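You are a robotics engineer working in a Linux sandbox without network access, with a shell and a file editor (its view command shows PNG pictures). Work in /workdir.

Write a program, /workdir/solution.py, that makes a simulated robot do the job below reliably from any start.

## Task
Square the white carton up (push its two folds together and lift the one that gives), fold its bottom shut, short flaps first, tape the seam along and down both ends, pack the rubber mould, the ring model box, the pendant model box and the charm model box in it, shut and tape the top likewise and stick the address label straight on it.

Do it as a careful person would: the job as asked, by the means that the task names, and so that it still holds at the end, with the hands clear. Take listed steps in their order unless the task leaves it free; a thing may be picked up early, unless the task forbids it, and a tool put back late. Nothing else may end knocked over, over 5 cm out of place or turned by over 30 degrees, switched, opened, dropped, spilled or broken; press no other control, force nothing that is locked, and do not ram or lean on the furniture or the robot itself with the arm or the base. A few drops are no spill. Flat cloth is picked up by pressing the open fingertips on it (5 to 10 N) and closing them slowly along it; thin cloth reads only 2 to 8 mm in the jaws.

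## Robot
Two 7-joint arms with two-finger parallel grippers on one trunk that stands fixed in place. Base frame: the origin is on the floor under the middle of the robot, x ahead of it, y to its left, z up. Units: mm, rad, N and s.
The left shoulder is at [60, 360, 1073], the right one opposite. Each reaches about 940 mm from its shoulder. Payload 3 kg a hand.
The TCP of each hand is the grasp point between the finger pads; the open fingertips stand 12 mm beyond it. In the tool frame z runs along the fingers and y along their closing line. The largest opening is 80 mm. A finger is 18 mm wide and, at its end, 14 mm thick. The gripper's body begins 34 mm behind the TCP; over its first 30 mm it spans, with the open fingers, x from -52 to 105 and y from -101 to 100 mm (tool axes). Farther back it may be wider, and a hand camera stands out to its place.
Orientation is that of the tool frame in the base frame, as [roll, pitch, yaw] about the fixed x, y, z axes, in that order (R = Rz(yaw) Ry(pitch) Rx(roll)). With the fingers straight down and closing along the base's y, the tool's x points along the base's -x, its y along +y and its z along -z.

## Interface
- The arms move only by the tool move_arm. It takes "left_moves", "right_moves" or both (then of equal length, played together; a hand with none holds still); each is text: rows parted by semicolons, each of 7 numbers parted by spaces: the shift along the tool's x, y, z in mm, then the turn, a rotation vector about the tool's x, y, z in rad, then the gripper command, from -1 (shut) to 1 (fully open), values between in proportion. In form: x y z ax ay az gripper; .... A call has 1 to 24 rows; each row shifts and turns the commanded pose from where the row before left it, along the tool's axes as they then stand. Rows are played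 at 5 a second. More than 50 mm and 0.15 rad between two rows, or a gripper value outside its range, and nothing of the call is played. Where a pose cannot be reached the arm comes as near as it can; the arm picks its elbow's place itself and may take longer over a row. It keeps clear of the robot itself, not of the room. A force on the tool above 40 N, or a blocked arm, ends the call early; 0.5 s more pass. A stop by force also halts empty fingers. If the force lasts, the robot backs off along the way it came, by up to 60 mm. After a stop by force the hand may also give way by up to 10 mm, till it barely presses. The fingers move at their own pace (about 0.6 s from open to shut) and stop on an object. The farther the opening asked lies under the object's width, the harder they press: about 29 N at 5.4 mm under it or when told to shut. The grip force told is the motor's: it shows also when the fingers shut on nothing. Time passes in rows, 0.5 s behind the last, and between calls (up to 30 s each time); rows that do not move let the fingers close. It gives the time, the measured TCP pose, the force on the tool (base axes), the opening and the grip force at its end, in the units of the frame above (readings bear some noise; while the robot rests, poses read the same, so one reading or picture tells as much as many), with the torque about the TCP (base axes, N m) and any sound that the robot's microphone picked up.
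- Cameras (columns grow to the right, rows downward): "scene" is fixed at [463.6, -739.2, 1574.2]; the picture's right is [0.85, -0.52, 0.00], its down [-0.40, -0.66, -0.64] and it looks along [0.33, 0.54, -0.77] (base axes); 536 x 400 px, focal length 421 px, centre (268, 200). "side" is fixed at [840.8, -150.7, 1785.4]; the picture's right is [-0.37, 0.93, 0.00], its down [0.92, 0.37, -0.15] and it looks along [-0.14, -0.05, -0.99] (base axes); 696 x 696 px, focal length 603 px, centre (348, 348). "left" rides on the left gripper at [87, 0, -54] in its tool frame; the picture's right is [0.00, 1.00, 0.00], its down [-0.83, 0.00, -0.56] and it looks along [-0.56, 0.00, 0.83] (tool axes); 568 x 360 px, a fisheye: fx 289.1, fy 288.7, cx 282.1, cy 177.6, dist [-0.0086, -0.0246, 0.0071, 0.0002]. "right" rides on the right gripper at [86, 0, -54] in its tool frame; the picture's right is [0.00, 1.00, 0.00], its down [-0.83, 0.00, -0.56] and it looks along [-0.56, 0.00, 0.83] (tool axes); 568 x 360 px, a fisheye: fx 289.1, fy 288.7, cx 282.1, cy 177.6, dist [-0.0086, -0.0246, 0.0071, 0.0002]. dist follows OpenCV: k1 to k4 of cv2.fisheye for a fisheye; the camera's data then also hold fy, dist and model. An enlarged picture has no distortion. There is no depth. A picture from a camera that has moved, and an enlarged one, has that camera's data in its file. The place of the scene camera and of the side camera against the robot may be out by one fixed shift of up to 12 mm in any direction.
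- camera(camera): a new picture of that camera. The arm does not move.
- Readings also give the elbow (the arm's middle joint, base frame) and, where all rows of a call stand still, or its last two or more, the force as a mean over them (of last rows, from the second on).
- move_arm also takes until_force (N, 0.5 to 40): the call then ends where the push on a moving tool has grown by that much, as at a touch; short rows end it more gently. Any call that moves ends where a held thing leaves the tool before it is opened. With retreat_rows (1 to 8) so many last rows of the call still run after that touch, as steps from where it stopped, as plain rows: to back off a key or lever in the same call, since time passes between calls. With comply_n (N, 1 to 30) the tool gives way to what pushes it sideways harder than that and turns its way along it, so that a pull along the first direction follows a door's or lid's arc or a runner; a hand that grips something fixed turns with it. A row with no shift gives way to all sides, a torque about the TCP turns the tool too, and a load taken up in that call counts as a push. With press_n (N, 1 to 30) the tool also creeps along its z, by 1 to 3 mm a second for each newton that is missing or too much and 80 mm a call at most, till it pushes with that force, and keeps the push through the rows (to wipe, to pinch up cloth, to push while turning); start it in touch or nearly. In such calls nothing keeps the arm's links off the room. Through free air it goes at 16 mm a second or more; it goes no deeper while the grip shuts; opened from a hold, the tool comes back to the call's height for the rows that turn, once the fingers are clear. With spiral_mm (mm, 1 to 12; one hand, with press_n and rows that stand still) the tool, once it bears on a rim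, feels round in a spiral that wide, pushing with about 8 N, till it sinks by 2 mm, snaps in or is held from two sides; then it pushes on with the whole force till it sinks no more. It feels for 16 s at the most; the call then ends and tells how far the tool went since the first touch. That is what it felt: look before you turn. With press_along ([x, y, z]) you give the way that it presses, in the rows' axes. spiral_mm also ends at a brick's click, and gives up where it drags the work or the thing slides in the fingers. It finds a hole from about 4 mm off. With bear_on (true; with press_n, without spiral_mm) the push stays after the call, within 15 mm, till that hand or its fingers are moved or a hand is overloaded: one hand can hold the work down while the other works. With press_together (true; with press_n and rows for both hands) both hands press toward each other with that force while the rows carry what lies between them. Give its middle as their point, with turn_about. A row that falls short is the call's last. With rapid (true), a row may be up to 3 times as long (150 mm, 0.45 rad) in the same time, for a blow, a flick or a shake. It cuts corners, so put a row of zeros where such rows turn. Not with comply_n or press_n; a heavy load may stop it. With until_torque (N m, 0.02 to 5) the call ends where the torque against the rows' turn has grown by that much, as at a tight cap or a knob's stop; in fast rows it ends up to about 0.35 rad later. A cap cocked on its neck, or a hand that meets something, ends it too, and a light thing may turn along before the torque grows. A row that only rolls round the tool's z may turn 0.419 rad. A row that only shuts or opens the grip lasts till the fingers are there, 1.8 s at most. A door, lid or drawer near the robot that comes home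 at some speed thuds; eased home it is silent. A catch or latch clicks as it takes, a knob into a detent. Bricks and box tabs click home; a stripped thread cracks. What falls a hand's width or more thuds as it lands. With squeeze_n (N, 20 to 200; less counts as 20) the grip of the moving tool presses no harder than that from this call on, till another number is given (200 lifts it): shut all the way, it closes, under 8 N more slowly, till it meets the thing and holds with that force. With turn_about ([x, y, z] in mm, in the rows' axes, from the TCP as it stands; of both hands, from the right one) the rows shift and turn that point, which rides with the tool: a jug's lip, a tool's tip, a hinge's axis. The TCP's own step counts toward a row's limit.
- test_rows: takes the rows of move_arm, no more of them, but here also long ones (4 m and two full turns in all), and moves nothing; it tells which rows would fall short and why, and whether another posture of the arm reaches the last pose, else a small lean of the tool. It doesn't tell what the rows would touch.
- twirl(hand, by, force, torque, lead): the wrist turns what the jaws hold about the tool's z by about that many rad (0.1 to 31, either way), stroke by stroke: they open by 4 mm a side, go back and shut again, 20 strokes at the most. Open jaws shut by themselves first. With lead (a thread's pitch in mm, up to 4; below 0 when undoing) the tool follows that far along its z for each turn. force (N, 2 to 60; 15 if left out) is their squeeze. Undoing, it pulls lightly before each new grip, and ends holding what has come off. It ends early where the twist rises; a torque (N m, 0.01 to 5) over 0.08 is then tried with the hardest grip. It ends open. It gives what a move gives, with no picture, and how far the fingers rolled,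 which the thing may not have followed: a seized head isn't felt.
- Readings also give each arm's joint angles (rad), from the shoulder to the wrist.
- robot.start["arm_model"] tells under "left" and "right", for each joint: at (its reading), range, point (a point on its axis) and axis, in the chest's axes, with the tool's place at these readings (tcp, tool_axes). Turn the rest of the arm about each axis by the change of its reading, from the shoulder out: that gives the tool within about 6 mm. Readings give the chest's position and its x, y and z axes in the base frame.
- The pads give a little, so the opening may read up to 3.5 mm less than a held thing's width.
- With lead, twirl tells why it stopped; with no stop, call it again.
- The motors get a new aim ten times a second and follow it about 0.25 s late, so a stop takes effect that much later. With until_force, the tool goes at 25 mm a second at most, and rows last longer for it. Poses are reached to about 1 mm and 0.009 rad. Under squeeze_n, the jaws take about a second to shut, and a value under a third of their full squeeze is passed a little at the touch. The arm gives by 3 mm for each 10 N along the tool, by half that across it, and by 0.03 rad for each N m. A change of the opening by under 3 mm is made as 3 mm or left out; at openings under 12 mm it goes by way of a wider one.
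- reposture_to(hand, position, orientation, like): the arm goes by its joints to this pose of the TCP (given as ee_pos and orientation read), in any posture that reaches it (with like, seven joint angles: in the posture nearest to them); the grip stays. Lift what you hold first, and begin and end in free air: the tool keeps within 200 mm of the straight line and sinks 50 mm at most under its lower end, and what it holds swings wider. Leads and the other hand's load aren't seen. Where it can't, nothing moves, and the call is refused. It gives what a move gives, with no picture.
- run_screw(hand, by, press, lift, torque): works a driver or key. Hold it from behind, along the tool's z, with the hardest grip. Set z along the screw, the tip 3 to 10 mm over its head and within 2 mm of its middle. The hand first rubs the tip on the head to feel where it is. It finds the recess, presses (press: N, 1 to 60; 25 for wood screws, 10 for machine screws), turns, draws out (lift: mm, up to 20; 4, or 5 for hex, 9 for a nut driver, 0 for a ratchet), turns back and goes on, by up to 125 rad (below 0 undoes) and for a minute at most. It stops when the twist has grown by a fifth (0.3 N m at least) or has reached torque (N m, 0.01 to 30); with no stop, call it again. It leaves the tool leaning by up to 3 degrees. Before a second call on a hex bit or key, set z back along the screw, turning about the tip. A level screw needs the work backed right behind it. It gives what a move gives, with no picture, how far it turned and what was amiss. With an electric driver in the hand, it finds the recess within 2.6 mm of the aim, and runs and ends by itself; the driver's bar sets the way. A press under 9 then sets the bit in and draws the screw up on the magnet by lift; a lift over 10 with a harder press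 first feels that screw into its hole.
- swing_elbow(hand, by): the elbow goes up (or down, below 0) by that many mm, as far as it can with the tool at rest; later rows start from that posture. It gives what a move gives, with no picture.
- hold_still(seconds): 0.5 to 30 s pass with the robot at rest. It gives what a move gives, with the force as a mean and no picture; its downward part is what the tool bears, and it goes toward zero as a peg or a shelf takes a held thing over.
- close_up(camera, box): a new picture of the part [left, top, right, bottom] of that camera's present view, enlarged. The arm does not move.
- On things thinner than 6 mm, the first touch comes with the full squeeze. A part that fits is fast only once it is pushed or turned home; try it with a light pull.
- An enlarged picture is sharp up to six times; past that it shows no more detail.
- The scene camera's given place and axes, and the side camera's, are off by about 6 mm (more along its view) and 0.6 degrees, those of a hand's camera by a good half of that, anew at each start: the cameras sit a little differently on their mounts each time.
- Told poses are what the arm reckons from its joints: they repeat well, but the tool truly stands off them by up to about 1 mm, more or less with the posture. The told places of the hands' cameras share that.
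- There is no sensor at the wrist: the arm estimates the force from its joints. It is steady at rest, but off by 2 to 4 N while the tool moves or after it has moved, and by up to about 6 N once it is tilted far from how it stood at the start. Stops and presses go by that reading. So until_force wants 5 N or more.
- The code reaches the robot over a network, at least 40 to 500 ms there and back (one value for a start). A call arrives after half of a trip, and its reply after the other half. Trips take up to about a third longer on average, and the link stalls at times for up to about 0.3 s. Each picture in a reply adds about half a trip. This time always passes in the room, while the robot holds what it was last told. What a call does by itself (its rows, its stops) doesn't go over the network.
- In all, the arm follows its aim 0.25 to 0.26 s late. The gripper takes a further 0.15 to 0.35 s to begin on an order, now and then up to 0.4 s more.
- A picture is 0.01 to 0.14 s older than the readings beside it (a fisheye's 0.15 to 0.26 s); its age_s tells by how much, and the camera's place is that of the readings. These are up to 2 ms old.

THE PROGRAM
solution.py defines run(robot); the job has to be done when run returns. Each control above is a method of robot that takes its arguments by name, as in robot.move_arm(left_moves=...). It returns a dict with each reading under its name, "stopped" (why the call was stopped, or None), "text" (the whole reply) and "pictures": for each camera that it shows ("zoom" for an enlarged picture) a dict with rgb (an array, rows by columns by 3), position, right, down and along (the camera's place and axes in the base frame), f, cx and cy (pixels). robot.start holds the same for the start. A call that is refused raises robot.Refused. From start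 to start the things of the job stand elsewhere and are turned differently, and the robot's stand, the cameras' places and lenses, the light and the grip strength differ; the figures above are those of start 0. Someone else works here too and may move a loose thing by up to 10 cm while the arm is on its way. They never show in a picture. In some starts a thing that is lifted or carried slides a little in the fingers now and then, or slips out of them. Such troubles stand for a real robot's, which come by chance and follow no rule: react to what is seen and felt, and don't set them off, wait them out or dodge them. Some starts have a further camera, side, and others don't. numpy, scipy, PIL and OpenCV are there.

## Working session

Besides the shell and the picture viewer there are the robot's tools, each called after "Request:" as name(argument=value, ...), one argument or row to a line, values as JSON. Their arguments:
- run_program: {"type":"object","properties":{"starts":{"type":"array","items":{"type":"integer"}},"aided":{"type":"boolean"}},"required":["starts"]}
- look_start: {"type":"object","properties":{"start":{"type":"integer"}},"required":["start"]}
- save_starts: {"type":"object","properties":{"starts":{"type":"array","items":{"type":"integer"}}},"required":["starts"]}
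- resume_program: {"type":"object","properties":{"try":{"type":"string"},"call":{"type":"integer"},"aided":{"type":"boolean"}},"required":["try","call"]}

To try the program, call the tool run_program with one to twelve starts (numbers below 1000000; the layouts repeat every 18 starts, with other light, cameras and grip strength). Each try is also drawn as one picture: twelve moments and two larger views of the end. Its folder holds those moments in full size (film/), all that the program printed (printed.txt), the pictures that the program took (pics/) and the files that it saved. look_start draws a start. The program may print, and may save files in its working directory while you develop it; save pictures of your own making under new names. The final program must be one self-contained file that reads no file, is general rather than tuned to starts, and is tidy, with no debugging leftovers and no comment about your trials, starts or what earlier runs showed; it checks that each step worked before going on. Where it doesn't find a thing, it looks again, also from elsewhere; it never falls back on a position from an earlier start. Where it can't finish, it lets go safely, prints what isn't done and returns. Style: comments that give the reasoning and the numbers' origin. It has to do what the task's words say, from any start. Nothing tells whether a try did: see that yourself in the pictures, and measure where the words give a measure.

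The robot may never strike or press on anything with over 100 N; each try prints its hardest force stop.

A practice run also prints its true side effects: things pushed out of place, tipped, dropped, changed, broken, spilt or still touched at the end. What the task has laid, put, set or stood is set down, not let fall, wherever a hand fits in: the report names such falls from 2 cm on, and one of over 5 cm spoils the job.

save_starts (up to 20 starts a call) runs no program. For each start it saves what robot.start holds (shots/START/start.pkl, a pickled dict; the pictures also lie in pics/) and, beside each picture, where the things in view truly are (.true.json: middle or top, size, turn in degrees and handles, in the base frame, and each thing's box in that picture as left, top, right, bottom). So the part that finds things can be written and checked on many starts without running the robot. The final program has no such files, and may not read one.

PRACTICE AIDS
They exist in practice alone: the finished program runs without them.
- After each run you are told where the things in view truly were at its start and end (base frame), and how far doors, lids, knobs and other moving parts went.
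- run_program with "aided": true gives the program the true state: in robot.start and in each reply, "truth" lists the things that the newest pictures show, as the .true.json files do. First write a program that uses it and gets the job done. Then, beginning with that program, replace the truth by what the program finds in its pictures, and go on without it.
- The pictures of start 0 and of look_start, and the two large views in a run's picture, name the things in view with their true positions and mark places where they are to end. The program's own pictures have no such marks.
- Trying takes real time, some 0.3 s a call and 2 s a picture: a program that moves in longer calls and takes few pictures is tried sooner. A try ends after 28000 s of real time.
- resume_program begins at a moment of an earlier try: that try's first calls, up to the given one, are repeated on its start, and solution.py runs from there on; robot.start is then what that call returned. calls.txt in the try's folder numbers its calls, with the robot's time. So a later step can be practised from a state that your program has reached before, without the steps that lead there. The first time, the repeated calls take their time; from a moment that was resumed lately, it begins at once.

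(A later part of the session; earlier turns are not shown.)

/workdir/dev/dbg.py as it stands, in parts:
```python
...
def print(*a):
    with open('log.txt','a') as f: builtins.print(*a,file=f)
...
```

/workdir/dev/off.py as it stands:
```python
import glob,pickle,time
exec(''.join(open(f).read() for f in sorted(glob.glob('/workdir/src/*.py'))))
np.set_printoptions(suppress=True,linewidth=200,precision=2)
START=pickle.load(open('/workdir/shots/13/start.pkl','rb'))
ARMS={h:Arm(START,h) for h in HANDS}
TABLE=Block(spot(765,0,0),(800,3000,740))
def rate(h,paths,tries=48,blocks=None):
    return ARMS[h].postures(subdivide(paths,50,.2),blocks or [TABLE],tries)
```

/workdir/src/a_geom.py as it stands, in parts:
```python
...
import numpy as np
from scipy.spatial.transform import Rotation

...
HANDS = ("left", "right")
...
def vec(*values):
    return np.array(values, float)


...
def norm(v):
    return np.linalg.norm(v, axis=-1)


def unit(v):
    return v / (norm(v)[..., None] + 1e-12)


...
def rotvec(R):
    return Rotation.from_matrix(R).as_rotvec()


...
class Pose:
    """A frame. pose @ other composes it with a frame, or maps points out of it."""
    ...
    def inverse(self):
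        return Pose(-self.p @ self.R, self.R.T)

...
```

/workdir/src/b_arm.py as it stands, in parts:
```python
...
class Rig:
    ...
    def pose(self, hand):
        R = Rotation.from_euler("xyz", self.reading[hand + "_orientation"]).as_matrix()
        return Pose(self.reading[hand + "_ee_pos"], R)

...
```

Request:
run_program(
  starts=[0,2,3,5,6,7,9,10,12,14],
  aided=true,
)

```text
start 0: the program ran to its end; ended at 40 s after 36 calls; force stops 0; side effects: none; picture: runs/052_start0/film.png
truly, at the start (base frame, mm): white carton middle [691.0, -287.0, 742.0], turned -70.0 degrees; rubber mould middle [670.0, 6.0, 750.0], turned 47.0 degrees; white carton inside top [652.0, -302.0, 818.0], turned -70.0 degrees; ring model box middle [591.0, -114.0, 758.0], turned 56.0 degrees; pendant model box middle [572.0, 30.0, 755.0], turned -119.0 degrees; charm model box middle [727.0, 161.0, 755.0], turned -25.0 degrees; address label middle [805.0, -32.0, 815.0], turned -98.0 degrees; white carton left bottom flap middle [604.0, -287.0, 748.0], turned to 0.0 degrees (shut 90.0, open 0.0); white carton front bottom flap middle [610.0, -317.0, 742.0], turned to 0.0 degrees (shut 90.0, open 0.0); white carton left wall middle [681.0, -259.0, 748.0], turned to 2.0 degrees (shut 90.0, open 0.0); white carton back bottom flap middle [662.0, -458.0, 751.0], turned to 0.0 degrees (shut 90.0, open 0.0); label feeder middle [831.0, -36.0, 777.0], turned -98.0 degrees; white carton left top flap middle [758.0, -230.0, 748.0], turned to 0.0 degrees (shut 90.0, open 0.0); white carton back wall middle [743.0, -428.0, 751.0], turned to 178.0 degrees (shut 90.0, open 0.0); white carton front top flap middle [772.0, -257.0, 742.0], turned to 0.0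 degrees (shut 90.0, open 0.0); covering rubber slab middle [725.0, 500.0, 745.0], turned -90.0 degrees
truly, at the end (base frame, mm): white carton middle [691.0, -287.0, 742.0], turned -70.0 degrees; rubber mould middle [670.0, 6.0, 750.0], turned 47.0 degrees; white carton inside top [652.0, -302.0, 818.0], turned -70.0 degrees; ring model box middle [591.0, -114.0, 758.0], turned 56.0 degrees; pendant model box middle [572.0, 30.0, 755.0], turned -119.0 degrees; charm model box middle [727.0, 161.0, 755.0], turned -25.0 degrees; address label middle [805.0, -32.0, 815.0], turned -98.0 degrees; white carton back bottom flap middle [662.0, -458.0, 751.0], turned to 0.0 degrees (shut 90.0, open 0.0); white carton back wall middle [743.0, -428.0, 751.0], turned to 178.0 degrees (shut 90.0, open 0.0); white carton front bottom flap middle [610.0, -317.0, 742.0], turned to 0.0 degrees (shut 90.0, open 0.0); white carton left bottom flap middle [604.0, -287.0, 748.0], turned to 0.0 degrees (shut 90.0, open 0.0); red tape gun middle [685.0, -714.0, 769.0], turned 19.0 degrees; covering rubber slab middle [725.0, 500.0, 745.0], turned -90.0 degrees
truly, parts that move: white carton left bottom flap turns from 90 (shut) to 0 (open) degrees: 0 at the start, 0 to 0 on the way, 0 at the end; white carton front bottom flap turns from 90 (shut) to 0 (open) degrees: 0 at the start, 0 to 0 on the way, 0 at the end; white carton left wall turns from 90 (shut) to 0 (open) degrees: 2 at the start, 2 to 2 on the way, 2 at the end; white carton back bottom flap turns from 90 (shut) to 0 (open) degrees: 0 at the start, 0 to 0 on the way, 0 at the end; white carton left top flap turns from 90 (shut) to 0 (open) degrees: 0 at the start, 0 to 0 on the way, 0 at the end; white carton back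 wall turns from 90 (shut) to 0 (open) degrees: 178 at the start, 178 to 178 on the way, 178 at the end; white carton front top flap turns from 90 (shut) to 0 (open) degrees: 0 at the start, 0 to 0 on the way, 0 at the end; white carton back top flap turns from 90 (shut) to 0 (open) degrees: 0 at the start, 0 to 0 on the way, 0 at the end

start 2: the program ran to its end; ended at 42 s after 36 calls; force stops 0; side effects: none; picture: runs/052_start2/film.png
truly, at the start (base frame, mm): white carton middle [540.0, -135.0, 742.0], turned -65.0 degrees; rubber mould middle [586.0, 121.0, 750.0], turned -176.0 degrees; white carton inside top [502.0, -153.0, 818.0], turned -65.0 degrees; ring model box middle [472.0, 45.0, 758.0], turned -29.0 degrees; pendant model box middle [541.0, 205.0, 755.0], turned 1.0 degrees; charm model box middle [476.0, 132.0, 755.0], turned 164.0 degrees; address label middle [700.0, 172.0, 815.0], turned -83.0 degrees; white carton back bottom flap middle [525.0, -308.0, 751.0], turned to 0.0 degrees (shut 90.0, open 0.0); white carton front bottom flap middle [462.0, -172.0, 742.0], turned to 0.0 degrees (shut 90.0, open 0.0); white carton left bottom flap middle [453.0, -143.0, 748.0], turned to 0.0 degrees (shut 90.0, open 0.0); white carton back wall middle [604.0, -271.0, 751.0], turned to 178.0 degrees (shut 90.0, open 0.0); white carton left wall middle [527.0, -108.0, 748.0], turned to 2.0 degrees (shut 90.0, open 0.0); label feeder middle [726.0, 175.0, 777.0], turned -83.0 degrees; white carton left top flap middle [602.0, -73.0, 748.0], turned to 0.0 degrees (shut 90.0, open 0.0); white carton back top flap middle [682.0, -234.0, 751.0], turned to 0.0 degrees (shut 90.0, open 0.0); white carton front top flap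 middle [618.0, -99.0, 742.0], turned to 0.0 degrees (shut 90.0, open 0.0)
truly, at the end (base frame, mm): white carton middle [540.0, -135.0, 742.0], turned -65.0 degrees; rubber mould middle [586.0, 121.0, 750.0], turned -176.0 degrees; white carton inside top [502.0, -153.0, 818.0], turned -65.0 degrees; ring model box middle [472.0, 45.0, 758.0], turned -29.0 degrees; pendant model box middle [541.0, 205.0, 755.0], turned 1.0 degrees; charm model box middle [476.0, 132.0, 755.0], turned 164.0 degrees; address label middle [700.0, 172.0, 815.0], turned -83.0 degrees; red tape gun middle [683.0, -527.0, 769.0], turned 37.0 degrees; label feeder middle [726.0, 175.0, 777.0], turned -83.0 degrees; white carton right bottom flap middle [542.0, -333.0, 744.0], turned to -0.0 degrees (shut 90.0, open 0.0); white carton back bottom flap middle [525.0, -308.0, 751.0], turned to 0.0 degrees (shut 90.0, open 0.0); white carton right wall middle [616.0, -298.0, 744.0], turned to 2.0 degrees (shut 90.0, open 0.0); white carton back wall middle [604.0, -271.0, 751.0], turned to 178.0 degrees (shut 90.0, open 0.0)
truly, parts that move: white carton back bottom flap turns from 90 (shut) to 0 (open) degrees: 0 at the start, 0 to 0 on the way, 0 at the end; white carton front bottom flap turns from 90 (shut) to 0 (open) degrees: 0 at the start, 0 to 0 on the way, 0 at the end; white carton left bottom flap turns from 90 (shut) to 0 (open) degrees: 0 at the start, 0 to 0 on the way, 0 at the end; white carton back wall turns from 90 (shut) to 0 (open) degrees: 178 at the start, 178 to 178 on the way, 178 at the end; white carton left wall turns from 90 (shut) to 0 (open) degrees: 2 at the start, 2 to 2 on the way, 2 at the end; white carton left top flap turns from 90 (shut) to 0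 (open) degrees: 0 at the start, 0 to 0 on the way, 0 at the end; white carton back top flap turns from 90 (shut) to 0 (open) degrees: 0 at the start, 0 to 0 on the way, 0 at the end; white carton front top flap turns from 90 (shut) to 0 (open) degrees: 0 at the start, 0 to 0 on the way, 0 at the end

start 3: the program ran to its end; ended at 60 s after 36 calls; force stops 0; side effects: none; picture: runs/052_start3/film.png
truly, at the start (base frame, mm): white carton middle [519.0, -210.0, 742.0], turned -31.0 degrees; rubber mould middle [535.0, 27.0, 750.0], turned -10.0 degrees; white carton inside top [497.0, -246.0, 818.0], turned -31.0 degrees; ring model box middle [385.0, -1.0, 758.0], turned -112.0 degrees; pendant model box middle [434.0, 122.0, 755.0], turned 21.0 degrees; charm model box middle [566.0, 181.0, 755.0], turned 125.0 degrees; address label middle [640.0, -5.0, 815.0], turned -103.0 degrees; label feeder middle [665.0, -11.0, 777.0], turned -103.0 degrees; white carton back bottom flap middle [602.0, -361.0, 751.0], turned to 0.0 degrees (shut 90.0, open 0.0); white carton front bottom flap middle [474.0, -283.0, 742.0], turned to 0.0 degrees (shut 90.0, open 0.0); white carton left bottom flap middle [450.0, -264.0, 748.0], turned to 0.0 degrees (shut 90.0, open 0.0); white carton right bottom flap middle [630.0, -374.0, 744.0], turned to -0.0 degrees (shut 90.0, open 0.0); red tape gun middle [597.0, -507.0, 769.0], turned 12.0 degrees; white carton back wall middle [647.0, -288.0, 751.0], turned to 178.0 degrees (shut 90.0, open 0.0); white carton left wall middle [493.0, -194.0, 748.0], turned to 2.0 degrees (shut 90.0, open 0.0); white carton left top flap middle [536.0, -124.0, 748.0], turned to 0.0 degrees (shut 90.0, open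 0.0)
truly, at the end (base frame, mm): white carton middle [519.0, -210.0, 742.0], turned -31.0 degrees; rubber mould middle [535.0, 27.0, 750.0], turned -10.0 degrees; white carton inside top [497.0, -246.0, 818.0], turned -31.0 degrees; ring model box middle [385.0, -1.0, 758.0], turned -112.0 degrees; pendant model box middle [434.0, 122.0, 755.0], turned 21.0 degrees; charm model box middle [566.0, 181.0, 755.0], turned 125.0 degrees; address label middle [640.0, -5.0, 815.0], turned -103.0 degrees; red tape gun middle [597.0, -507.0, 769.0], turned 12.0 degrees; white carton back bottom flap middle [602.0, -361.0, 751.0], turned to 0.0 degrees (shut 90.0, open 0.0); white carton right bottom flap middle [630.0, -374.0, 744.0], turned to -0.0 degrees (shut 90.0, open 0.0); white carton back wall middle [647.0, -288.0, 751.0], turned to 178.0 degrees (shut 90.0, open 0.0)
truly, parts that move: white carton back bottom flap turns from 90 (shut) to 0 (open) degrees: 0 at the start, 0 to 0 on the way, 0 at the end; white carton front bottom flap turns from 90 (shut) to 0 (open) degrees: 0 at the start, 0 to 0 on the way, 0 at the end; white carton left bottom flap turns from 90 (shut) to 0 (open) degrees: 0 at the start, 0 to 0 on the way, 0 at the end; white carton right bottom flap turns from 90 (shut) to 0 (open) degrees: -0 at the start, -0 to -0 on the way, -0 at the end; white carton back wall turns from 90 (shut) to 0 (open) degrees: 178 at the start, 178 to 178 on the way, 178 at the end; white carton left wall turns from 90 (shut) to 0 (open) degrees: 2 at the start, 2 to 2 on the way, 2 at the end; white carton left top flap turns from 90 (shut) to 0 (open) degrees: 0 at the start, 0 to 0 on the way, 0 at the end; white carton front top flap turns from 90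 (shut) to 0 (open) degrees: 0 at the start, 0 to 0 on the way, 0 at the end

start 5: the program ran to its end; ended at 42 s after 36 calls; force stops 0; side effects: none; picture: runs/052_start5/film.png
truly, at the start (base frame, mm): white carton middle [637.0, -156.0, 742.0], turned -125.0 degrees; rubber mould middle [487.0, -33.0, 750.0], turned -2.0 degrees; white carton inside top [603.0, -132.0, 818.0], turned -125.0 degrees; ring model box middle [596.0, 45.0, 758.0], turned -110.0 degrees; pendant model box middle [641.0, 177.0, 755.0], turned 110.0 degrees; charm model box middle [561.0, 283.0, 755.0], turned 29.0 degrees; address label middle [780.0, 72.0, 815.0], turned -82.0 degrees; white carton back bottom flap middle [481.0, -230.0, 751.0], turned to 0.0 degrees (shut 90.0, open 0.0); white carton back wall middle [552.0, -280.0, 751.0], turned to 178.0 degrees (shut 90.0, open 0.0); white carton right bottom flap middle [467.0, -257.0, 744.0], turned to -0.0 degrees (shut 90.0, open 0.0); white carton right wall middle [535.0, -305.0, 744.0], turned to 2.0 degrees (shut 90.0, open 0.0); white carton back top flap middle [623.0, -329.0, 751.0], turned to 0.0 degrees (shut 90.0, open 0.0); white carton front bottom flap middle [566.0, -107.0, 742.0], turned to 0.0 degrees (shut 90.0, open 0.0); white carton left bottom flap middle [587.0, -85.0, 748.0], turned to 0.0 degrees (shut 90.0, open 0.0); white carton left wall middle [654.0, -132.0, 748.0], turned to 2.0 degrees (shut 90.0, open 0.0); white carton front top flap middle [708.0, -206.0, 742.0], turned to 0.0 degrees (shut 90.0, open 0.0)
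truly, at the end (base frame, mm): rubber mould middle [487.0, -33.0, 750.0], turned -2.0 degrees; white carton inside top [603.0, -132.0, 818.0], turned -125.0 degrees; ring model box middle [596.0, 45.0, 758.0], turned -110.0 degrees; pendant model box middle [641.0, 177.0, 755.0], turned 110.0 degrees; charm model box middle [561.0, 283.0, 755.0], turned 29.0 degrees; address label middle [780.0, 72.0, 815.0], turned -82.0 degrees; red tape gun middle [657.0, -499.0, 769.0], turned -2.0 degrees; white carton right top flap middle [602.0, -351.0, 744.0], turned to -0.0 degrees (shut 90.0, open 0.0); white carton back top flap middle [623.0, -329.0, 751.0], turned to 0.0 degrees (shut 90.0, open 0.0); white carton right wall middle [535.0, -305.0, 744.0], turned to 2.0 degrees (shut 90.0, open 0.0); white carton back wall middle [552.0, -280.0, 751.0], turned to 178.0 degrees (shut 90.0, open 0.0)
truly, parts that move: white carton back bottom flap turns from 90 (shut) to 0 (open) degrees: 0 at the start, 0 to 0 on the way, 0 at the end; white carton back wall turns from 90 (shut) to 0 (open) degrees: 178 at the start, 178 to 178 on the way, 178 at the end; white carton right bottom flap turns from 90 (shut) to 0 (open) degrees: -0 at the start, -0 to -0 on the way, -0 at the end; white carton right wall turns from 90 (shut) to 0 (open) degrees: 2 at the start, 2 to 2 on the way, 2 at the end; white carton back top flap turns from 90 (shut) to 0 (open) degrees: 0 at the start, 0 to 0 on the way, 0 at the end; white carton front bottom flap turns from 90 (shut) to 0 (open) degrees: 0 at the start, 0 to 0 on the way, 0 at the end; white carton left bottom flap turns from 90 (shut) to 0 (open) degrees: 0 at the start, 0 to 0 on the way, 0 at the end; white carton left wall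 turns from 90 (shut) to 0 (open) degrees: 2 at the start, 2 to 2 on the way, 2 at the end

start 6: the program ran to its end; ended at 45 s after 36 calls; force stops 0; side effects: none; picture: runs/052_start6/film.png
truly, at the start (base frame, mm): white carton middle [596.0, -206.0, 742.0], turned -80.0 degrees; rubber mould middle [567.0, 229.0, 750.0], turned -8.0 degrees; white carton inside top [554.0, -213.0, 818.0], turned -80.0 degrees; ring model box middle [508.0, 1.0, 758.0], turned -163.0 degrees; pendant model box middle [663.0, 181.0, 755.0], turned -7.0 degrees; charm model box middle [595.0, 5.0, 755.0], turned -22.0 degrees; address label middle [731.0, 45.0, 815.0], turned -99.0 degrees; white carton left bottom flap middle [509.0, -190.0, 748.0], turned to 0.0 degrees (shut 90.0, open 0.0); white carton front bottom flap middle [510.0, -220.0, 742.0], turned to 0.0 degrees (shut 90.0, open 0.0); white carton left wall middle [591.0, -176.0, 748.0], turned to 2.0 degrees (shut 90.0, open 0.0); white carton back bottom flap middle [535.0, -368.0, 751.0], turned to 0.0 degrees (shut 90.0, open 0.0); white carton back wall middle [620.0, -353.0, 751.0], turned to 178.0 degrees (shut 90.0, open 0.0); label feeder middle [757.0, 41.0, 777.0], turned -99.0 degrees; white carton left top flap middle [672.0, -162.0, 748.0], turned to 0.0 degrees (shut 90.0, open 0.0); white carton front top flap middle [681.0, -191.0, 742.0], turned to 0.0 degrees (shut 90.0, open 0.0); white carton back top flap middle [706.0, -339.0, 751.0], turned to 0.0 degrees (shut 90.0, open 0.0)
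truly, at the end (base frame, mm): rubber mould middle [567.0, 229.0, 750.0], turned -8.0 degrees; white carton inside top [554.0, -213.0, 818.0], turned -80.0 degrees; ring model box middle [508.0, 1.0, 758.0], turned -163.0 degrees; pendant model box middle [663.0, 181.0, 755.0], turned -7.0 degrees; charm model box middle [595.0, 5.0, 755.0], turned -22.0 degrees; address label middle [731.0, 45.0, 815.0], turned -99.0 degrees; red tape gun middle [682.0, -605.0, 769.0], turned 33.0 degrees; white carton right wall middle [625.0, -383.0, 744.0], turned to 2.0 degrees (shut 90.0, open 0.0); white carton back wall middle [620.0, -353.0, 751.0], turned to 178.0 degrees (shut 90.0, open 0.0); white carton right bottom flap middle [544.0, -397.0, 744.0], turned to -0.0 degrees (shut 90.0, open 0.0); white carton back bottom flap middle [535.0, -368.0, 751.0], turned to 0.0 degrees (shut 90.0, open 0.0); white carton back top flap middle [706.0, -339.0, 751.0], turned to 0.0 degrees (shut 90.0, open 0.0)
truly, parts that move: white carton left bottom flap turns from 90 (shut) to 0 (open) degrees: 0 at the start, 0 to 0 on the way, 0 at the end; white carton front bottom flap turns from 90 (shut) to 0 (open) degrees: 0 at the start, 0 to 0 on the way, 0 at the end; white carton left wall turns from 90 (shut) to 0 (open) degrees: 2 at the start, 2 to 2 on the way, 2 at the end; white carton back bottom flap turns from 90 (shut) to 0 (open) degrees: 0 at the start, 0 to 0 on the way, 0 at the end; white carton back wall turns from 90 (shut) to 0 (open) degrees: 178 at the start, 178 to 178 on the way, 178 at the end; white carton left top flap turns from 90 (shut) to 0 (open) degrees: 0 at the start, 0 to 0 on the way, 0 at the end; white carton front top flap turns from 90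 (shut) to 0 (open) degrees: 0 at the start, 0 to 0 on the way, 0 at the end; white carton back top flap turns from 90 (shut) to 0 (open) degrees: 0 at the start, 0 to 0 on the way, 0 at the end

start 7: the program ran to its end; ended at 47 s after 36 calls; force stops 0; side effects: none; picture: runs/052_start7/film.png
truly, at the start (base frame, mm): rubber mould middle [749.0, -81.0, 750.0], turned -107.0 degrees; white carton inside top [710.0, -275.0, 818.0], turned -127.0 degrees; ring model box middle [775.0, 106.0, 758.0], turned -19.0 degrees; pendant model box middle [630.0, -89.0, 755.0], turned 5.0 degrees; charm model box middle [788.0, 16.0, 755.0], turned 92.0 degrees; address label middle [896.0, -77.0, 815.0], turned -109.0 degrees; white carton back bottom flap middle [584.0, -367.0, 751.0], turned to 0.0 degrees (shut 90.0, open 0.0); white carton right bottom flap middle [569.0, -394.0, 744.0], turned to -0.0 degrees (shut 90.0, open 0.0); white carton back wall middle [653.0, -420.0, 751.0], turned to 178.0 degrees (shut 90.0, open 0.0); white carton front bottom flap middle [675.0, -248.0, 742.0], turned to 0.0 degrees (shut 90.0, open 0.0); white carton left bottom flap middle [696.0, -227.0, 748.0], turned to 0.0 degrees (shut 90.0, open 0.0); white carton back top flap middle [721.0, -472.0, 751.0], turned to 0.0 degrees (shut 90.0, open 0.0); white carton left wall middle [762.0, -277.0, 748.0], turned to 2.0 degrees (shut 90.0, open 0.0); white carton front top flap middle [812.0, -353.0, 742.0], turned to 0.0 degrees (shut 90.0, open 0.0); white carton left top flap middle [827.0, -327.0, 748.0], turned to 0.0 degrees (shut 90.0, open 0.0)
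truly, at the end (base frame, mm): rubber mould middle [749.0, -81.0, 750.0], turned -107.0 degrees; white carton inside top [710.0, -275.0, 818.0], turned -127.0 degrees; ring model box middle [775.0, 106.0, 758.0], turned -19.0 degrees; pendant model box middle [630.0, -89.0, 755.0], turned 5.0 degrees; charm model box middle [788.0, 16.0, 755.0], turned 92.0 degrees; address label middle [896.0, -77.0, 815.0], turned -109.0 degrees; white carton back wall middle [653.0, -420.0, 751.0], turned to 178.0 degrees (shut 90.0, open 0.0); white carton back top flap middle [721.0, -472.0, 751.0], turned to 0.0 degrees (shut 90.0, open 0.0); white carton back bottom flap middle [584.0, -367.0, 751.0], turned to 0.0 degrees (shut 90.0, open 0.0)
truly, parts that move: white carton back bottom flap turns from 90 (shut) to 0 (open) degrees: 0 at the start, 0 to 0 on the way, 0 at the end; white carton right bottom flap turns from 90 (shut) to 0 (open) degrees: -0 at the start, -0 to -0 on the way, -0 at the end; white carton back wall turns from 90 (shut) to 0 (open) degrees: 178 at the start, 178 to 178 on the way, 178 at the end; white carton front bottom flap turns from 90 (shut) to 0 (open) degrees: 0 at the start, 0 to 0 on the way, 0 at the end; white carton left bottom flap turns from 90 (shut) to 0 (open) degrees: 0 at the start, 0 to 0 on the way, 0 at the end; white carton back top flap turns from 90 (shut) to 0 (open) degrees: 0 at the start, 0 to 0 on the way, 0 at the end; white carton left wall turns from 90 (shut) to 0 (open) degrees: 2 at the start, 2 to 2 on the way, 2 at the end; white carton front top flap turns from 90 (shut) to 0 (open) degrees: 0 at the start, 0 to 0 on the way, 0 at the end

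start 9: the program ran to its end; ended at 46 s after 36 calls; force stops 0; side effects: none; picture: runs/052_start9/film.png
truly, at the start (base frame, mm): white carton middle [493.0, -248.0, 742.0], turned -88.0 degrees; rubber mould middle [432.0, -77.0, 750.0], turned 109.0 degrees; white carton inside top [451.0, -249.0, 818.0], turned -88.0 degrees; ring model box middle [503.0, 37.0, 758.0], turned -71.0 degrees; pendant model box middle [442.0, 172.0, 755.0], turned -127.0 degrees; charm model box middle [628.0, 43.0, 755.0], turned -95.0 degrees; address label middle [681.0, -118.0, 815.0], turned -117.0 degrees; white carton back top flap middle [584.0, -395.0, 751.0], turned to 0.0 degrees (shut 90.0, open 0.0); white carton right top flap middle [581.0, -425.0, 744.0], turned to -0.0 degrees (shut 90.0, open 0.0); white carton back wall middle [497.0, -398.0, 751.0], turned to 178.0 degrees (shut 90.0, open 0.0); white carton front top flap middle [579.0, -245.0, 742.0], turned to 0.0 degrees (shut 90.0, open 0.0); white carton right wall middle [498.0, -428.0, 744.0], turned to 2.0 degrees (shut 90.0, open 0.0); white carton left top flap middle [574.0, -215.0, 748.0], turned to 0.0 degrees (shut 90.0, open 0.0); white carton left wall middle [492.0, -218.0, 748.0], turned to 2.0 degrees (shut 90.0, open 0.0); white carton back bottom flap middle [411.0, -401.0, 751.0], turned to 0.0 degrees (shut 90.0, open 0.0); white carton right bottom flap middle [416.0, -431.0, 744.0], turned to -0.0 degrees (shut 90.0, open 0.0)
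truly, at the end (base frame, mm): white carton middle [493.0, -248.0, 742.0], turned -88.0 degrees; rubber mould middle [432.0, -77.0, 750.0], turned 109.0 degrees; white carton inside top [451.0, -249.0, 818.0], turned -88.0 degrees; ring model box middle [503.0, 37.0, 758.0], turned -71.0 degrees; pendant model box middle [442.0, 172.0, 755.0], turned -127.0 degrees; charm model box middle [628.0, 43.0, 755.0], turned -95.0 degrees; address label middle [681.0, -118.0, 815.0], turned -117.0 degrees; white carton back top flap middle [584.0, -395.0, 751.0], turned to 0.0 degrees (shut 90.0, open 0.0); white carton right top flap middle [581.0, -425.0, 744.0], turned to -0.0 degrees (shut 90.0, open 0.0); white carton back wall middle [497.0, -398.0, 751.0], turned to 178.0 degrees (shut 90.0, open 0.0); white carton right wall middle [498.0, -428.0, 744.0], turned to 2.0 degrees (shut 90.0, open 0.0); red tape gun middle [644.0, -678.0, 769.0], turned 5.0 degrees; covering rubber slab middle [575.0, 500.0, 745.0], turned -90.0 degrees; covering rubber slab middle [680.0, 500.0, 745.0], turned -90.0 degrees; carton leaflet middle [908.0, -360.0, 873.0], turned -90.0 degrees
truly, parts that move: white carton back top flap turns from 90 (shut) to 0 (open) degrees: 0 at the start, 0 to 0 on the way, 0 at the end; white carton right top flap turns from 90 (shut) to 0 (open) degrees: -0 at the start, -0 to -0 on the way, -0 at the end; white carton back wall turns from 90 (shut) to 0 (open) degrees: 178 at the start, 178 to 178 on the way, 178 at the end; white carton front top flap turns from 90 (shut) to 0 (open) degrees: 0 at the start, 0 to 0 on the way, 0 at the end; white carton right wall turns from 90 (shut) to 0 (open) degrees: 2 at the start, 2 to 2 on the way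, 2 at the end; white carton left top flap turns from 90 (shut) to 0 (open) degrees: 0 at the start, 0 to 0 on the way, 0 at the end; white carton left wall turns from 90 (shut) to 0 (open) degrees: 2 at the start, 2 to 2 on the way, 2 at the end; white carton back bottom flap turns from 90 (shut) to 0 (open) degrees: 0 at the start, 0 to 0 on the way, 0 at the end

start 10: the program ran to its end; ended at 41 s after 36 calls; force stops 0; side effects: none; picture: runs/052_start10/film.png
truly, at the start (base frame, mm): white carton middle [652.0, -209.0, 742.0], turned -97.0 degrees; rubber mould middle [643.0, 147.0, 750.0], turned 69.0 degrees; white carton inside top [610.0, -204.0, 818.0], turned -97.0 degrees; ring model box middle [468.0, -210.0, 758.0], turned 70.0 degrees; pendant model box middle [528.0, 21.0, 755.0], turned -179.0 degrees; charm model box middle [401.0, -49.0, 755.0], turned 125.0 degrees; address label middle [665.0, -14.0, 815.0], turned -71.0 degrees; white carton back bottom flap middle [548.0, -347.0, 751.0], turned to 0.0 degrees (shut 90.0, open 0.0); white carton right bottom flap middle [549.0, -378.0, 744.0], turned to -0.0 degrees (shut 90.0, open 0.0); label feeder middle [690.0, -6.0, 777.0], turned -71.0 degrees; white carton front bottom flap middle [566.0, -199.0, 742.0], turned to 0.0 degrees (shut 90.0, open 0.0); white carton back wall middle [634.0, -358.0, 751.0], turned to 178.0 degrees (shut 90.0, open 0.0); white carton left bottom flap middle [573.0, -169.0, 748.0], turned to 0.0 degrees (shut 90.0, open 0.0); white carton right wall middle [631.0, -388.0, 744.0], turned to 2.0 degrees (shut 90.0, open 0.0); white carton left wall middle [655.0, -179.0, 748.0], turned to 2.0 degrees (shut 90.0, open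 0.0); white carton back top flap middle [720.0, -368.0, 751.0], turned to 0.0 degrees (shut 90.0, open 0.0)
truly, at the end (base frame, mm): rubber mould middle [643.0, 147.0, 750.0], turned 69.0 degrees; white carton inside top [610.0, -204.0, 818.0], turned -97.0 degrees; ring model box middle [468.0, -210.0, 758.0], turned 70.0 degrees; pendant model box middle [528.0, 21.0, 755.0], turned -179.0 degrees; charm model box middle [401.0, -49.0, 755.0], turned 125.0 degrees; address label middle [665.0, -14.0, 815.0], turned -71.0 degrees; red tape gun middle [606.0, -625.0, 769.0], turned 20.0 degrees; white carton right wall middle [631.0, -388.0, 744.0], turned to 2.0 degrees (shut 90.0, open 0.0); white carton back wall middle [634.0, -358.0, 751.0], turned to 178.0 degrees (shut 90.0, open 0.0); white carton right bottom flap middle [549.0, -378.0, 744.0], turned to -0.0 degrees (shut 90.0, open 0.0); white carton right top flap middle [712.0, -397.0, 744.0], turned to -0.0 degrees (shut 90.0, open 0.0); white carton back bottom flap middle [548.0, -347.0, 751.0], turned to 0.0 degrees (shut 90.0, open 0.0); white carton back top flap middle [720.0, -368.0, 751.0], turned to 0.0 degrees (shut 90.0, open 0.0)
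truly, parts that move: white carton back bottom flap turns from 90 (shut) to 0 (open) degrees: 0 at the start, 0 to 0 on the way, 0 at the end; white carton right bottom flap turns from 90 (shut) to 0 (open) degrees: -0 at the start, -0 to -0 on the way, -0 at the end; white carton front bottom flap turns from 90 (shut) to 0 (open) degrees: 0 at the start, 0 to 0 on the way, 0 at the end; white carton back wall turns from 90 (shut) to 0 (open) degrees: 178 at the start, 178 to 178 on the way, 178 at the end; white carton left bottom flap turns from 90 (shut) to 0 (open) degrees: 0 at the start, 0 to 0 on the way, 0 at the end; white carton right wall turns from 90 (shut) to 0 (open) degrees: 2 at the start, 2 to 2 on the way, 2 at the end; white carton left wall turns from 90 (shut) to 0 (open) degrees: 2 at the start, 2 to 2 on the way, 2 at the end; white carton back top flap turns from 90 (shut) to 0 (open) degrees: 0 at the start, 0 to 0 on the way, 0 at the end

start 12: the program ran to its end; ended at 43 s after 36 calls; force stops 0; side effects: none; picture: runs/052_start12/film.png
truly, at the start (base frame, mm): white carton middle [692.0, -215.0, 742.0], turned -100.0 degrees; rubber mould middle [679.0, 213.0, 750.0], turned -100.0 degrees; white carton inside top [651.0, -208.0, 818.0], turned -100.0 degrees; ring model box middle [583.0, 108.0, 758.0], turned -157.0 degrees; pendant model box middle [572.0, 256.0, 755.0], turned 173.0 degrees; charm model box middle [625.0, -21.0, 755.0], turned -6.0 degrees; address label middle [688.0, 95.0, 815.0], turned -96.0 degrees; white carton back bottom flap middle [581.0, -348.0, 751.0], turned to 0.0 degrees (shut 90.0, open 0.0); label feeder middle [714.0, 93.0, 777.0], turned -96.0 degrees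; white carton right bottom flap middle [580.0, -378.0, 744.0], turned to -0.0 degrees (shut 90.0, open 0.0); white carton front bottom flap middle [607.0, -201.0, 742.0], turned to 0.0 degrees (shut 90.0, open 0.0); white carton left bottom flap middle [616.0, -172.0, 748.0], turned to 0.0 degrees (shut 90.0, open 0.0); white carton back wall middle [666.0, -363.0, 751.0], turned to 178.0 degrees (shut 90.0, open 0.0); white carton right wall middle [661.0, -393.0, 744.0], turned to 2.0 degrees (shut 90.0, open 0.0); white carton left wall middle [698.0, -186.0, 748.0], turned to 2.0 degrees (shut 90.0, open 0.0); white carton back top flap middle [751.0, -378.0, 751.0], turned to 0.0 degrees (shut 90.0, open 0.0)
truly, at the end (base frame, mm): rubber mould middle [679.0, 213.0, 750.0], turned -100.0 degrees; white carton inside top [651.0, -208.0, 818.0], turned -100.0 degrees; ring model box middle [583.0, 108.0, 758.0], turned -157.0 degrees; pendant model box middle [572.0, 256.0, 755.0], turned 173.0 degrees; charm model box middle [625.0, -21.0, 755.0], turned -6.0 degrees; address label middle [688.0, 95.0, 815.0], turned -96.0 degrees; white carton right wall middle [661.0, -393.0, 744.0], turned to 2.0 degrees (shut 90.0, open 0.0); white carton back wall middle [666.0, -363.0, 751.0], turned to 178.0 degrees (shut 90.0, open 0.0); white carton right bottom flap middle [580.0, -378.0, 744.0], turned to -0.0 degrees (shut 90.0, open 0.0); white carton back bottom flap middle [581.0, -348.0, 751.0], turned to 0.0 degrees (shut 90.0, open 0.0); red tape gun middle [786.0, -537.0, 769.0], turned 6.0 degrees; white carton right top flap middle [742.0, -407.0, 744.0], turned to -0.0 degrees (shut 90.0, open 0.0); white carton back top flap middle [751.0, -378.0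, 751.0], turned to 0.0 degrees (shut 90.0, open 0.0); label feeder middle [714.0, 93.0, 777.0], turned -96.0 degrees
truly, parts that move: white carton back bottom flap turns from 90 (shut) to 0 (open) degrees: 0 at the start, 0 to 0 on the way, 0 at the end; white carton right bottom flap turns from 90 (shut) to 0 (open) degrees: -0 at the start, -0 to -0 on the way, -0 at the end; white carton front bottom flap turns from 90 (shut) to 0 (open) degrees: 0 at the start, 0 to 0 on the way, 0 at the end; white carton left bottom flap turns from 90 (shut) to 0 (open) degrees: 0 at the start, 0 to 0 on the way, 0 at the end; white carton back wall turns from 90 (shut) to 0 (open) degrees: 178 at the start, 178 to 178 on the way, 178 at the end; white carton right wall turns from 90 (shut) to 0 (open) degrees: 2 at the start, 2 to 2 on the way, 2 at the end; white carton left wall turns from 90 (shut) to 0 (open) degrees: 2 at the start, 2 to 2 on the way, 2 at the end; white carton back top flap turns from 90 (shut) to 0 (open) degrees: 0 at the start, 0 to 0 on the way, 0 at the end

start 14: the program ran to its end; ended at 43 s after 36 calls; force stops 0; side effects: none; picture: runs/052_start14/film.png
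truly, at the start (base frame, mm): white carton middle [534.0, -145.0, 742.0], turned -23.0 degrees; rubber mould middle [559.0, 93.0, 750.0], turned 115.0 degrees; white carton inside top [518.0, -184.0, 818.0], turned -23.0 degrees; ring model box middle [446.0, 104.0, 758.0], turned 145.0 degrees; pendant model box middle [629.0, 267.0, 755.0], turned -126.0 degrees; charm model box middle [509.0, 232.0, 755.0], turned 178.0 degrees; address label middle [728.0, 75.0, 815.0], turned -103.0 degrees; white carton back wall middle [672.0, -204.0, 751.0], turned to 178.0 degrees (shut 90.0, open 0.0); white carton back bottom flap middle [638.0, -284.0, 751.0], turned to 0.0 degrees (shut 90.0, open 0.0); white carton back top flap middle [706.0, -125.0, 751.0], turned to 0.0 degrees (shut 90.0, open 0.0); white carton front bottom flap middle [500.0, -224.0, 742.0], turned to 0.0 degrees (shut 90.0, open 0.0); white carton left wall middle [507.0, -133.0, 748.0], turned to 2.0 degrees (shut 90.0, open 0.0); carton leaflet middle [913.0, -317.0, 873.0], turned -90.0 degrees; white carton left bottom flap middle [474.0, -209.0, 748.0], turned to 0.0 degrees (shut 90.0, open 0.0); white carton front top flap middle [568.0, -66.0, 742.0], turned to 0.0 degrees (shut 90.0, open 0.0); white carton left top flap middle [539.0, -57.0, 748.0], turned to 0.0 degrees (shut 90.0, open 0.0)
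truly, at the end (base frame, mm): rubber mould middle [559.0, 93.0, 750.0], turned 115.0 degrees; white carton inside top [518.0, -184.0, 818.0], turned -23.0 degrees; ring model box middle [446.0, 104.0, 758.0], turned 145.0 degrees; pendant model box middle [629.0, 267.0, 755.0], turned -126.0 degrees; charm model box middle [509.0, 232.0, 755.0], turned 178.0 degrees; address label middle [728.0, 75.0, 815.0], turned -103.0 degrees; red tape gun middle [603.0, -606.0, 769.0], turned 23.0 degrees; white carton back bottom flap middle [638.0, -284.0, 751.0], turned to 0.0 degrees (shut 90.0, open 0.0)
truly, parts that move: white carton back wall turns from 90 (shut) to 0 (open) degrees: 178 at the start, 178 to 178 on the way, 178 at the end; white carton back bottom flap turns from 90 (shut) to 0 (open) degrees: 0 at the start, 0 to 0 on the way, 0 at the end; white carton back top flap turns from 90 (shut) to 0 (open) degrees: 0 at the start, 0 to 0 on the way, 0 at the end; white carton front bottom flap turns from 90 (shut) to 0 (open) degrees: 0 at the start, 0 to 0 on the way, 0 at the end; white carton left wall turns from 90 (shut) to 0 (open) degrees: 2 at the start, 2 to 2 on the way, 2 at the end; white carton left bottom flap turns from 90 (shut) to 0 (open) degrees: 0 at the start, 0 to 0 on the way, 0 at the end; white carton front top flap turns from 90 (shut) to 0 (open) degrees: 0 at the start, 0 to 0 on the way, 0 at the end; white carton left top flap turns from 90 (shut) to 0 (open) degrees: 0 at the start, 0 to 0 on the way, 0 at the end
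```

```bash
cd /workdir; cat runs/052_*/log.txt | cut -c1-120 | grep -v ^end; cat > tmp/v1.py <<'E'
import pickle,cv2,numpy as np
rows=[]
for s in (6,):
    P=pickle.load(open(f'runs/052_start{s}/survey.pkl','rb'))
    ims=[cv2.resize(p['rgb'][::-1,::-1,::-1],None,fx=.7,fy=.7,interpolation=cv2.INTER_AREA) for p in P]; rows+=[np.hstack(ims[:4]),np.hstack(ims[4:])]
rows.append(np.hstack([cv2.resize(pickle.load(open(f'runs/052_start{s}/survey.pkl','rb'))[2]['rgb'][::-1,::-1,::-1],None,fx=.7,fy=.7,interpolation=cv2.INTER_AREA) for s in(0,3,9,14)]))
cv2.imwrite('tmp/m.png',np.vstack(rows))
E
python3 tmp/v1.py
```

```text
(no output)
```

View /workdir/tmp/m.png

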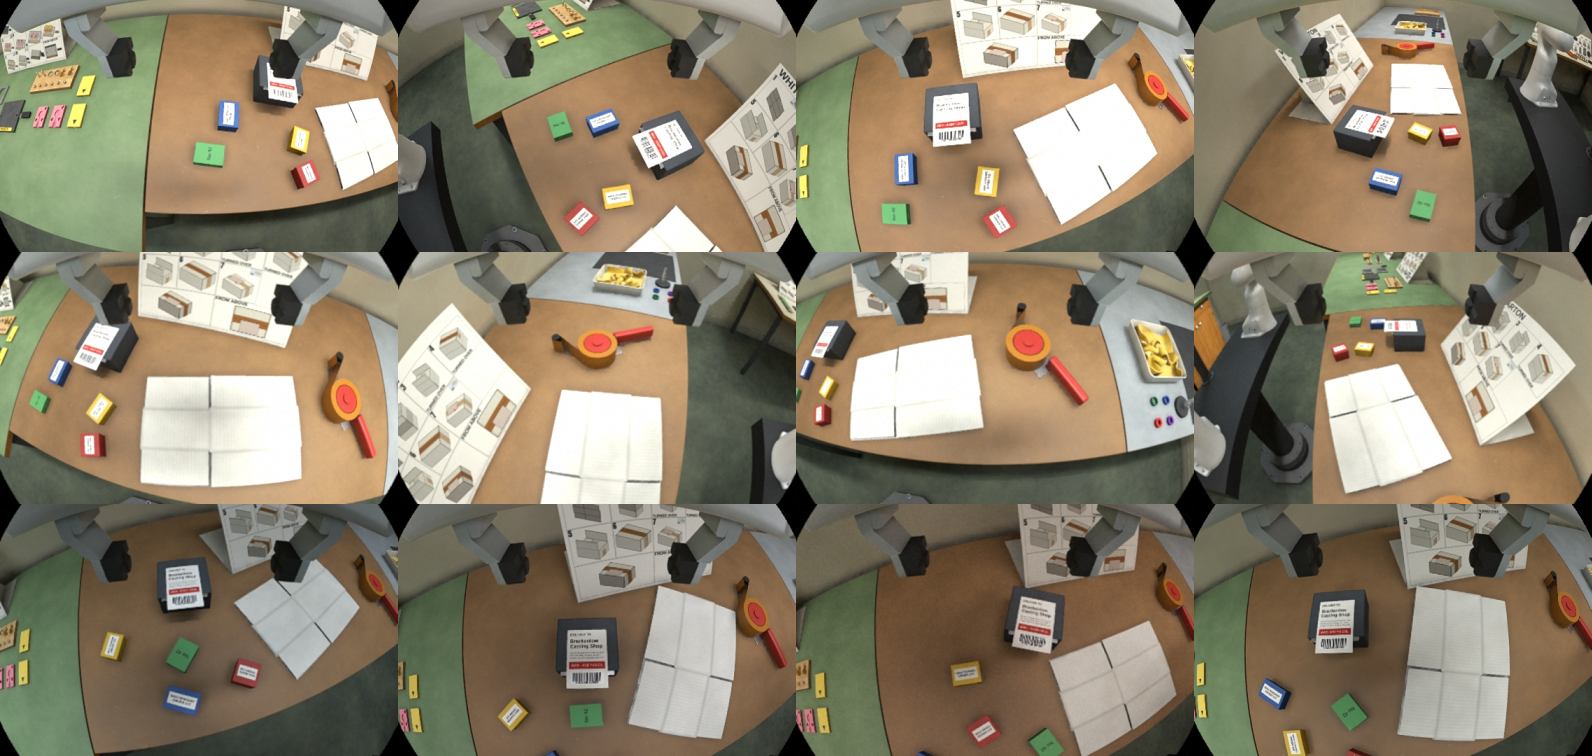

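```bash
cd /workdir && cat > src/c_sight.py <<'E'
# ---------------------------------------------------------------- sight

CORNERS = np.array([(x, y, z) for x in (0, 1) for y in (0, 1) for z in (0, 1)])
EDGES = np.array([(a, a | bit) for a in range(8) for bit in (1, 2, 4) if not a & bit])
CELL = 1.25     # mm a cell of the plan, about a pixel of a hand camera at working distance
PLAN = np.dstack(np.mgrid[200:1200:CELL, -950:650:CELL])    # all that the hands can reach


def box(low, high):
    """The eight corners of a box. A shape is an array of such boxes, which may be skewed."""
    return np.where(CORNERS, high, low).astype(float)


def plan(z):
    return np.dstack([PLAN, np.full(PLAN.shape[:2], z)])


def sample(image, pixels):
    return cv2.remap(image, pixels.astype(np.float32), None, cv2.INTER_LINEAR)


class Picture:
    """A hand camera's picture without distortion; seen marks what the robot doesn't hide."""

    def __init__(self, data, hand):
        self.hand = hand
        self.told = Pose(data["position"], np.column_stack([data[k] for k in ("right", "down", "along")]))
        self.pose, self.f = self.told, data["f"]
        self.rgb, self.centre = data["rgb"], vec(data["cx"], data["cy"])
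        self.seen = np.ones(self.rgb.shape[:2], np.float32)
        if data.get("model") == "fisheye":
            self.centre = vec(420, 280)
            lens = np.array([[self.f, 0, data["cx"]], [0, data["fy"], data["cy"]], Z])
            plain = np.array([[self.f, 0, 420], [0, self.f, 280], Z])
            pixels = np.dstack(cv2.fisheye.initUndistortRectifyMap(
                lens, vec(*data["dist"]), np.eye(3), plain, (840, 560), cv2.CV_32FC1))
            self.rgb, self.seen = sample(self.rgb, pixels), sample(self.seen, pixels)

    def project(self, points):
        local = self.pose.inverse() @ points
        return self.centre + self.f * local[..., :2] / np.maximum(local[..., 2:], 5)

    def outline(self, shape):
        image = np.zeros(self.seen.shape, np.float32)
        for corners in self.project(np.asarray(shape)):
            cv2.fillConvexPoly(image, cv2.convexHull(np.int32(corners * 16)), 1, shift=4)
        return image

    def hide(self, shape):
        self.seen = self.seen * (1 - self.outline(shape))

    def from_above(self, image, z):
        return sample(image, self.project(plan(z)))


def calibrate(pictures, z):
    """How the hand cameras sit on their mounts, and the places of the details they saw.

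    Lines of sight to the same detail must meet. Details are matched in plans at a rough
    table height z, where they look alike from all sides.
    """
    sift, rays, looks = cv2.SIFT_create(1500, contrastThreshold=0.015), [], []
    for picture in pictures:
        grey = picture.from_above(picture.rgb[..., 1].copy(), z)
        seen = cv2.erode(np.uint8(picture.from_above(picture.seen, z) > 0.99), np.ones((15, 15)))
        keys, look = sift.detectAndCompute(grey, seen)
        places = np.array([[*(PLAN[0, 0] + CELL * vec(*key.pt[::-1])), z] for key in keys])
        rays.append(unit(picture.told.inverse() @ places))
        looks.append(look)
    views, local = [], []
    for i, j in zip(*np.triu_indices(len(pictures), 1)):
        for best, second in cv2.BFMatcher().knnMatch(looks[i], looks[j], 2):
            if best.distance < 0.75 * second.distance:
                views.append((i, j))
                local.append((rays[i][best.queryIdx], rays[j][best.trainIdx]))
    views, local = np.array(views), np.array(local)

    def mounts(x):
        # In units of the stated mounting errors, 3 mm and 0.35 degrees.
        return {hand: Pose(3 * v[:3], Rotation.from_rotvec(0.006 * v[3:]).as_matrix())
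                for hand, v in zip(HANDS, x.reshape(2, 6))}

    def meet(x):
        cameras = [picture.told @ mounts(x)[picture.hand] for picture in pictures]
        a, b = np.array([camera.p for camera in cameras])[views.T]
        u, v = np.einsum("nkij,nkj->kni", np.array([camera.R for camera in cameras])[views], local)
        normal = np.cross(u, v)
        far = (np.cross(b - a, v) * normal).sum(1) / norm(normal) ** 2
        return ((b - a) * unit(normal)).sum(1), a + far[:, None] * u

    x = np.zeros(12)
    for gate in (15, 4, 1.5):
        close = np.abs(meet(x)[0]) < gate
        views, local = views[close], local[close]
        x = least_squares(lambda x: np.append(meet(x)[0], 0.5 * x), x, loss="soft_l1", f_scale=gate / 3).x
    return mounts(x), meet(x)[1]


E
sed -i 's/^from scipy.spatial.transform import Rotation/from scipy.optimize import least_squares\nfrom scipy.spatial.transform import Rotation/' src/a_geom.py
cat >> dev/off.py <<'E'
SURV=(0,2,3,5,6,7,9,10,12,14)
def fingers(o): return [box((-11,s*(o/2-2),-34),(11,s*(o/2+19),13)) for s in(1,-1)]+[box((-14,s*(o/2-3),-34),(16,s*(o/2+35),-12)) for s in(1,-1)]+[box((-30,-100,-45),(33,100,-31))]
def load(s):
    D=pickle.load(open(f'/workdir/runs/052_start{s}/survey.pkl','rb')); P=[]; T={}
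    for d in D:
        h=d['hand']; p=Picture(d,h); r=d['reading']; tool=Pose(r[h+'_ee_pos'],Rotation.from_euler('xyz',r[h+'_orientation']).as_matrix())
        p.hide(tool@np.array(fingers(80))); P.append(p); T.update({t['name']:t for t in d['truth']})
    return P,T
E
cat > tmp/v2.py <<'E'
exec(open('/workdir/dev/off.py').read())
out={}
for s in SURV:
    P,T=load(s); t=time.time(); M,pts=calibrate(P,740); out[s]={h:(m.p,m.R) for h,m in M.items()},pts
    lab=pts[(norm(pts[:,:2]-T['address label']['centre'][:2])<35)]
    print(s,'%.1fs'%(time.time()-t),len(pts),*[(m.p.round(1),np.degrees(rotvec(m.R)).round(2)) for m in M.values()],np.percentile(pts[:,2],[2,5,10,25]).round(1),np.median(lab[:,2]).round(1))
pickle.dump(out,open('tmp/cal.pkl','wb'))
E
python3 tmp/v2.py | sed 's/array//g'
```

```text
0 2.1s 588 (([2.6, 2.3, 2. ]), ([-0.28, -0.11,  0.2 ])) (([1. , 0.6, 0. ]), ([-0.29, -0.18, -0.28])) [736.8 745.5 749.4 754.9] 813.6
2 2.3s 1003 (([0.9, 0.6, 2.9]), ([-0.13, -0.1 ,  0.29])) (([ 3.6,  1.5, -1.5]), ([ 0.08, -0.3 , -0.03])) [746.1 753.  755.5 774.7] 819.8
3 2.3s 978 (([ 0.8,  4. , -2.5]), ([0.31, 0.22, 0.04])) (([ 0.3, -0.4, -9.6]), ([-0.22, -0.2 ,  0.  ])) [746.1 750.5 753.8 775.4] 815.5
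5 2.4s 809 (([-1.9,  0.6,  5.5]), ([-0.21,  0.23,  0.17])) (([  1.1,   6.4, -10.2]), ([-0.12, -0.34,  0.19])) [747.1 750.7 752.8 770. ] 817.0
6 2.5s 614 (([ 3.1,  2. , -5.7]), ([-0.08, -0.41, -0.1 ])) (([ 0.8,  1.1, -1.5]), ([ 0.13,  0.16, -0.16])) [740.6 749.  751.7 763.8] 816.4
7 2.4s 672 (([ 3.9, -0.1, -3.1]), ([ 0.16, -0.21,  0.2 ])) (([ 3.9,  3.6, -1.7]), ([0.35, 0.11, 0.14])) [733.6 741.1 746.8 753.4] 816.3
9 2.3s 803 (([ 1.3,  0.4, -1.6]), ([-0.07, -0.07,  0.05])) (([ 3.6,  0.5, -3.1]), ([0.19, 0.31, 0.06])) [744.1 749.5 752.2 771.6] 814.0
10 2.3s 750 (([1.9, 1.5, 8.2]), ([ 0.07, -0.13,  0.07])) (([ 2. ,  4.2, -0. ]), ([-0.32,  0.07,  0.03])) [751.9 756.4 761.6 780.7] 821.4
12 2.2s 885 (([0.9, 3.8, 1.2]), ([ 0.29,  0.07, -0.25])) (([2. , 3.8, 2.3]), ([ 0.13, -0.1 ,  0.11])) [738.1 748.1 751.2 768.9] 814.8
14 2.4s 934 (([1.8, 2. , 3.4]), ([-0.02,  0.1 ,  0.06])) (([ 4.2,  0. , -1.1]), ([ 0.07,  0.06, -0.02])) [743.  751.8 755.5 771.6] 819.2
```

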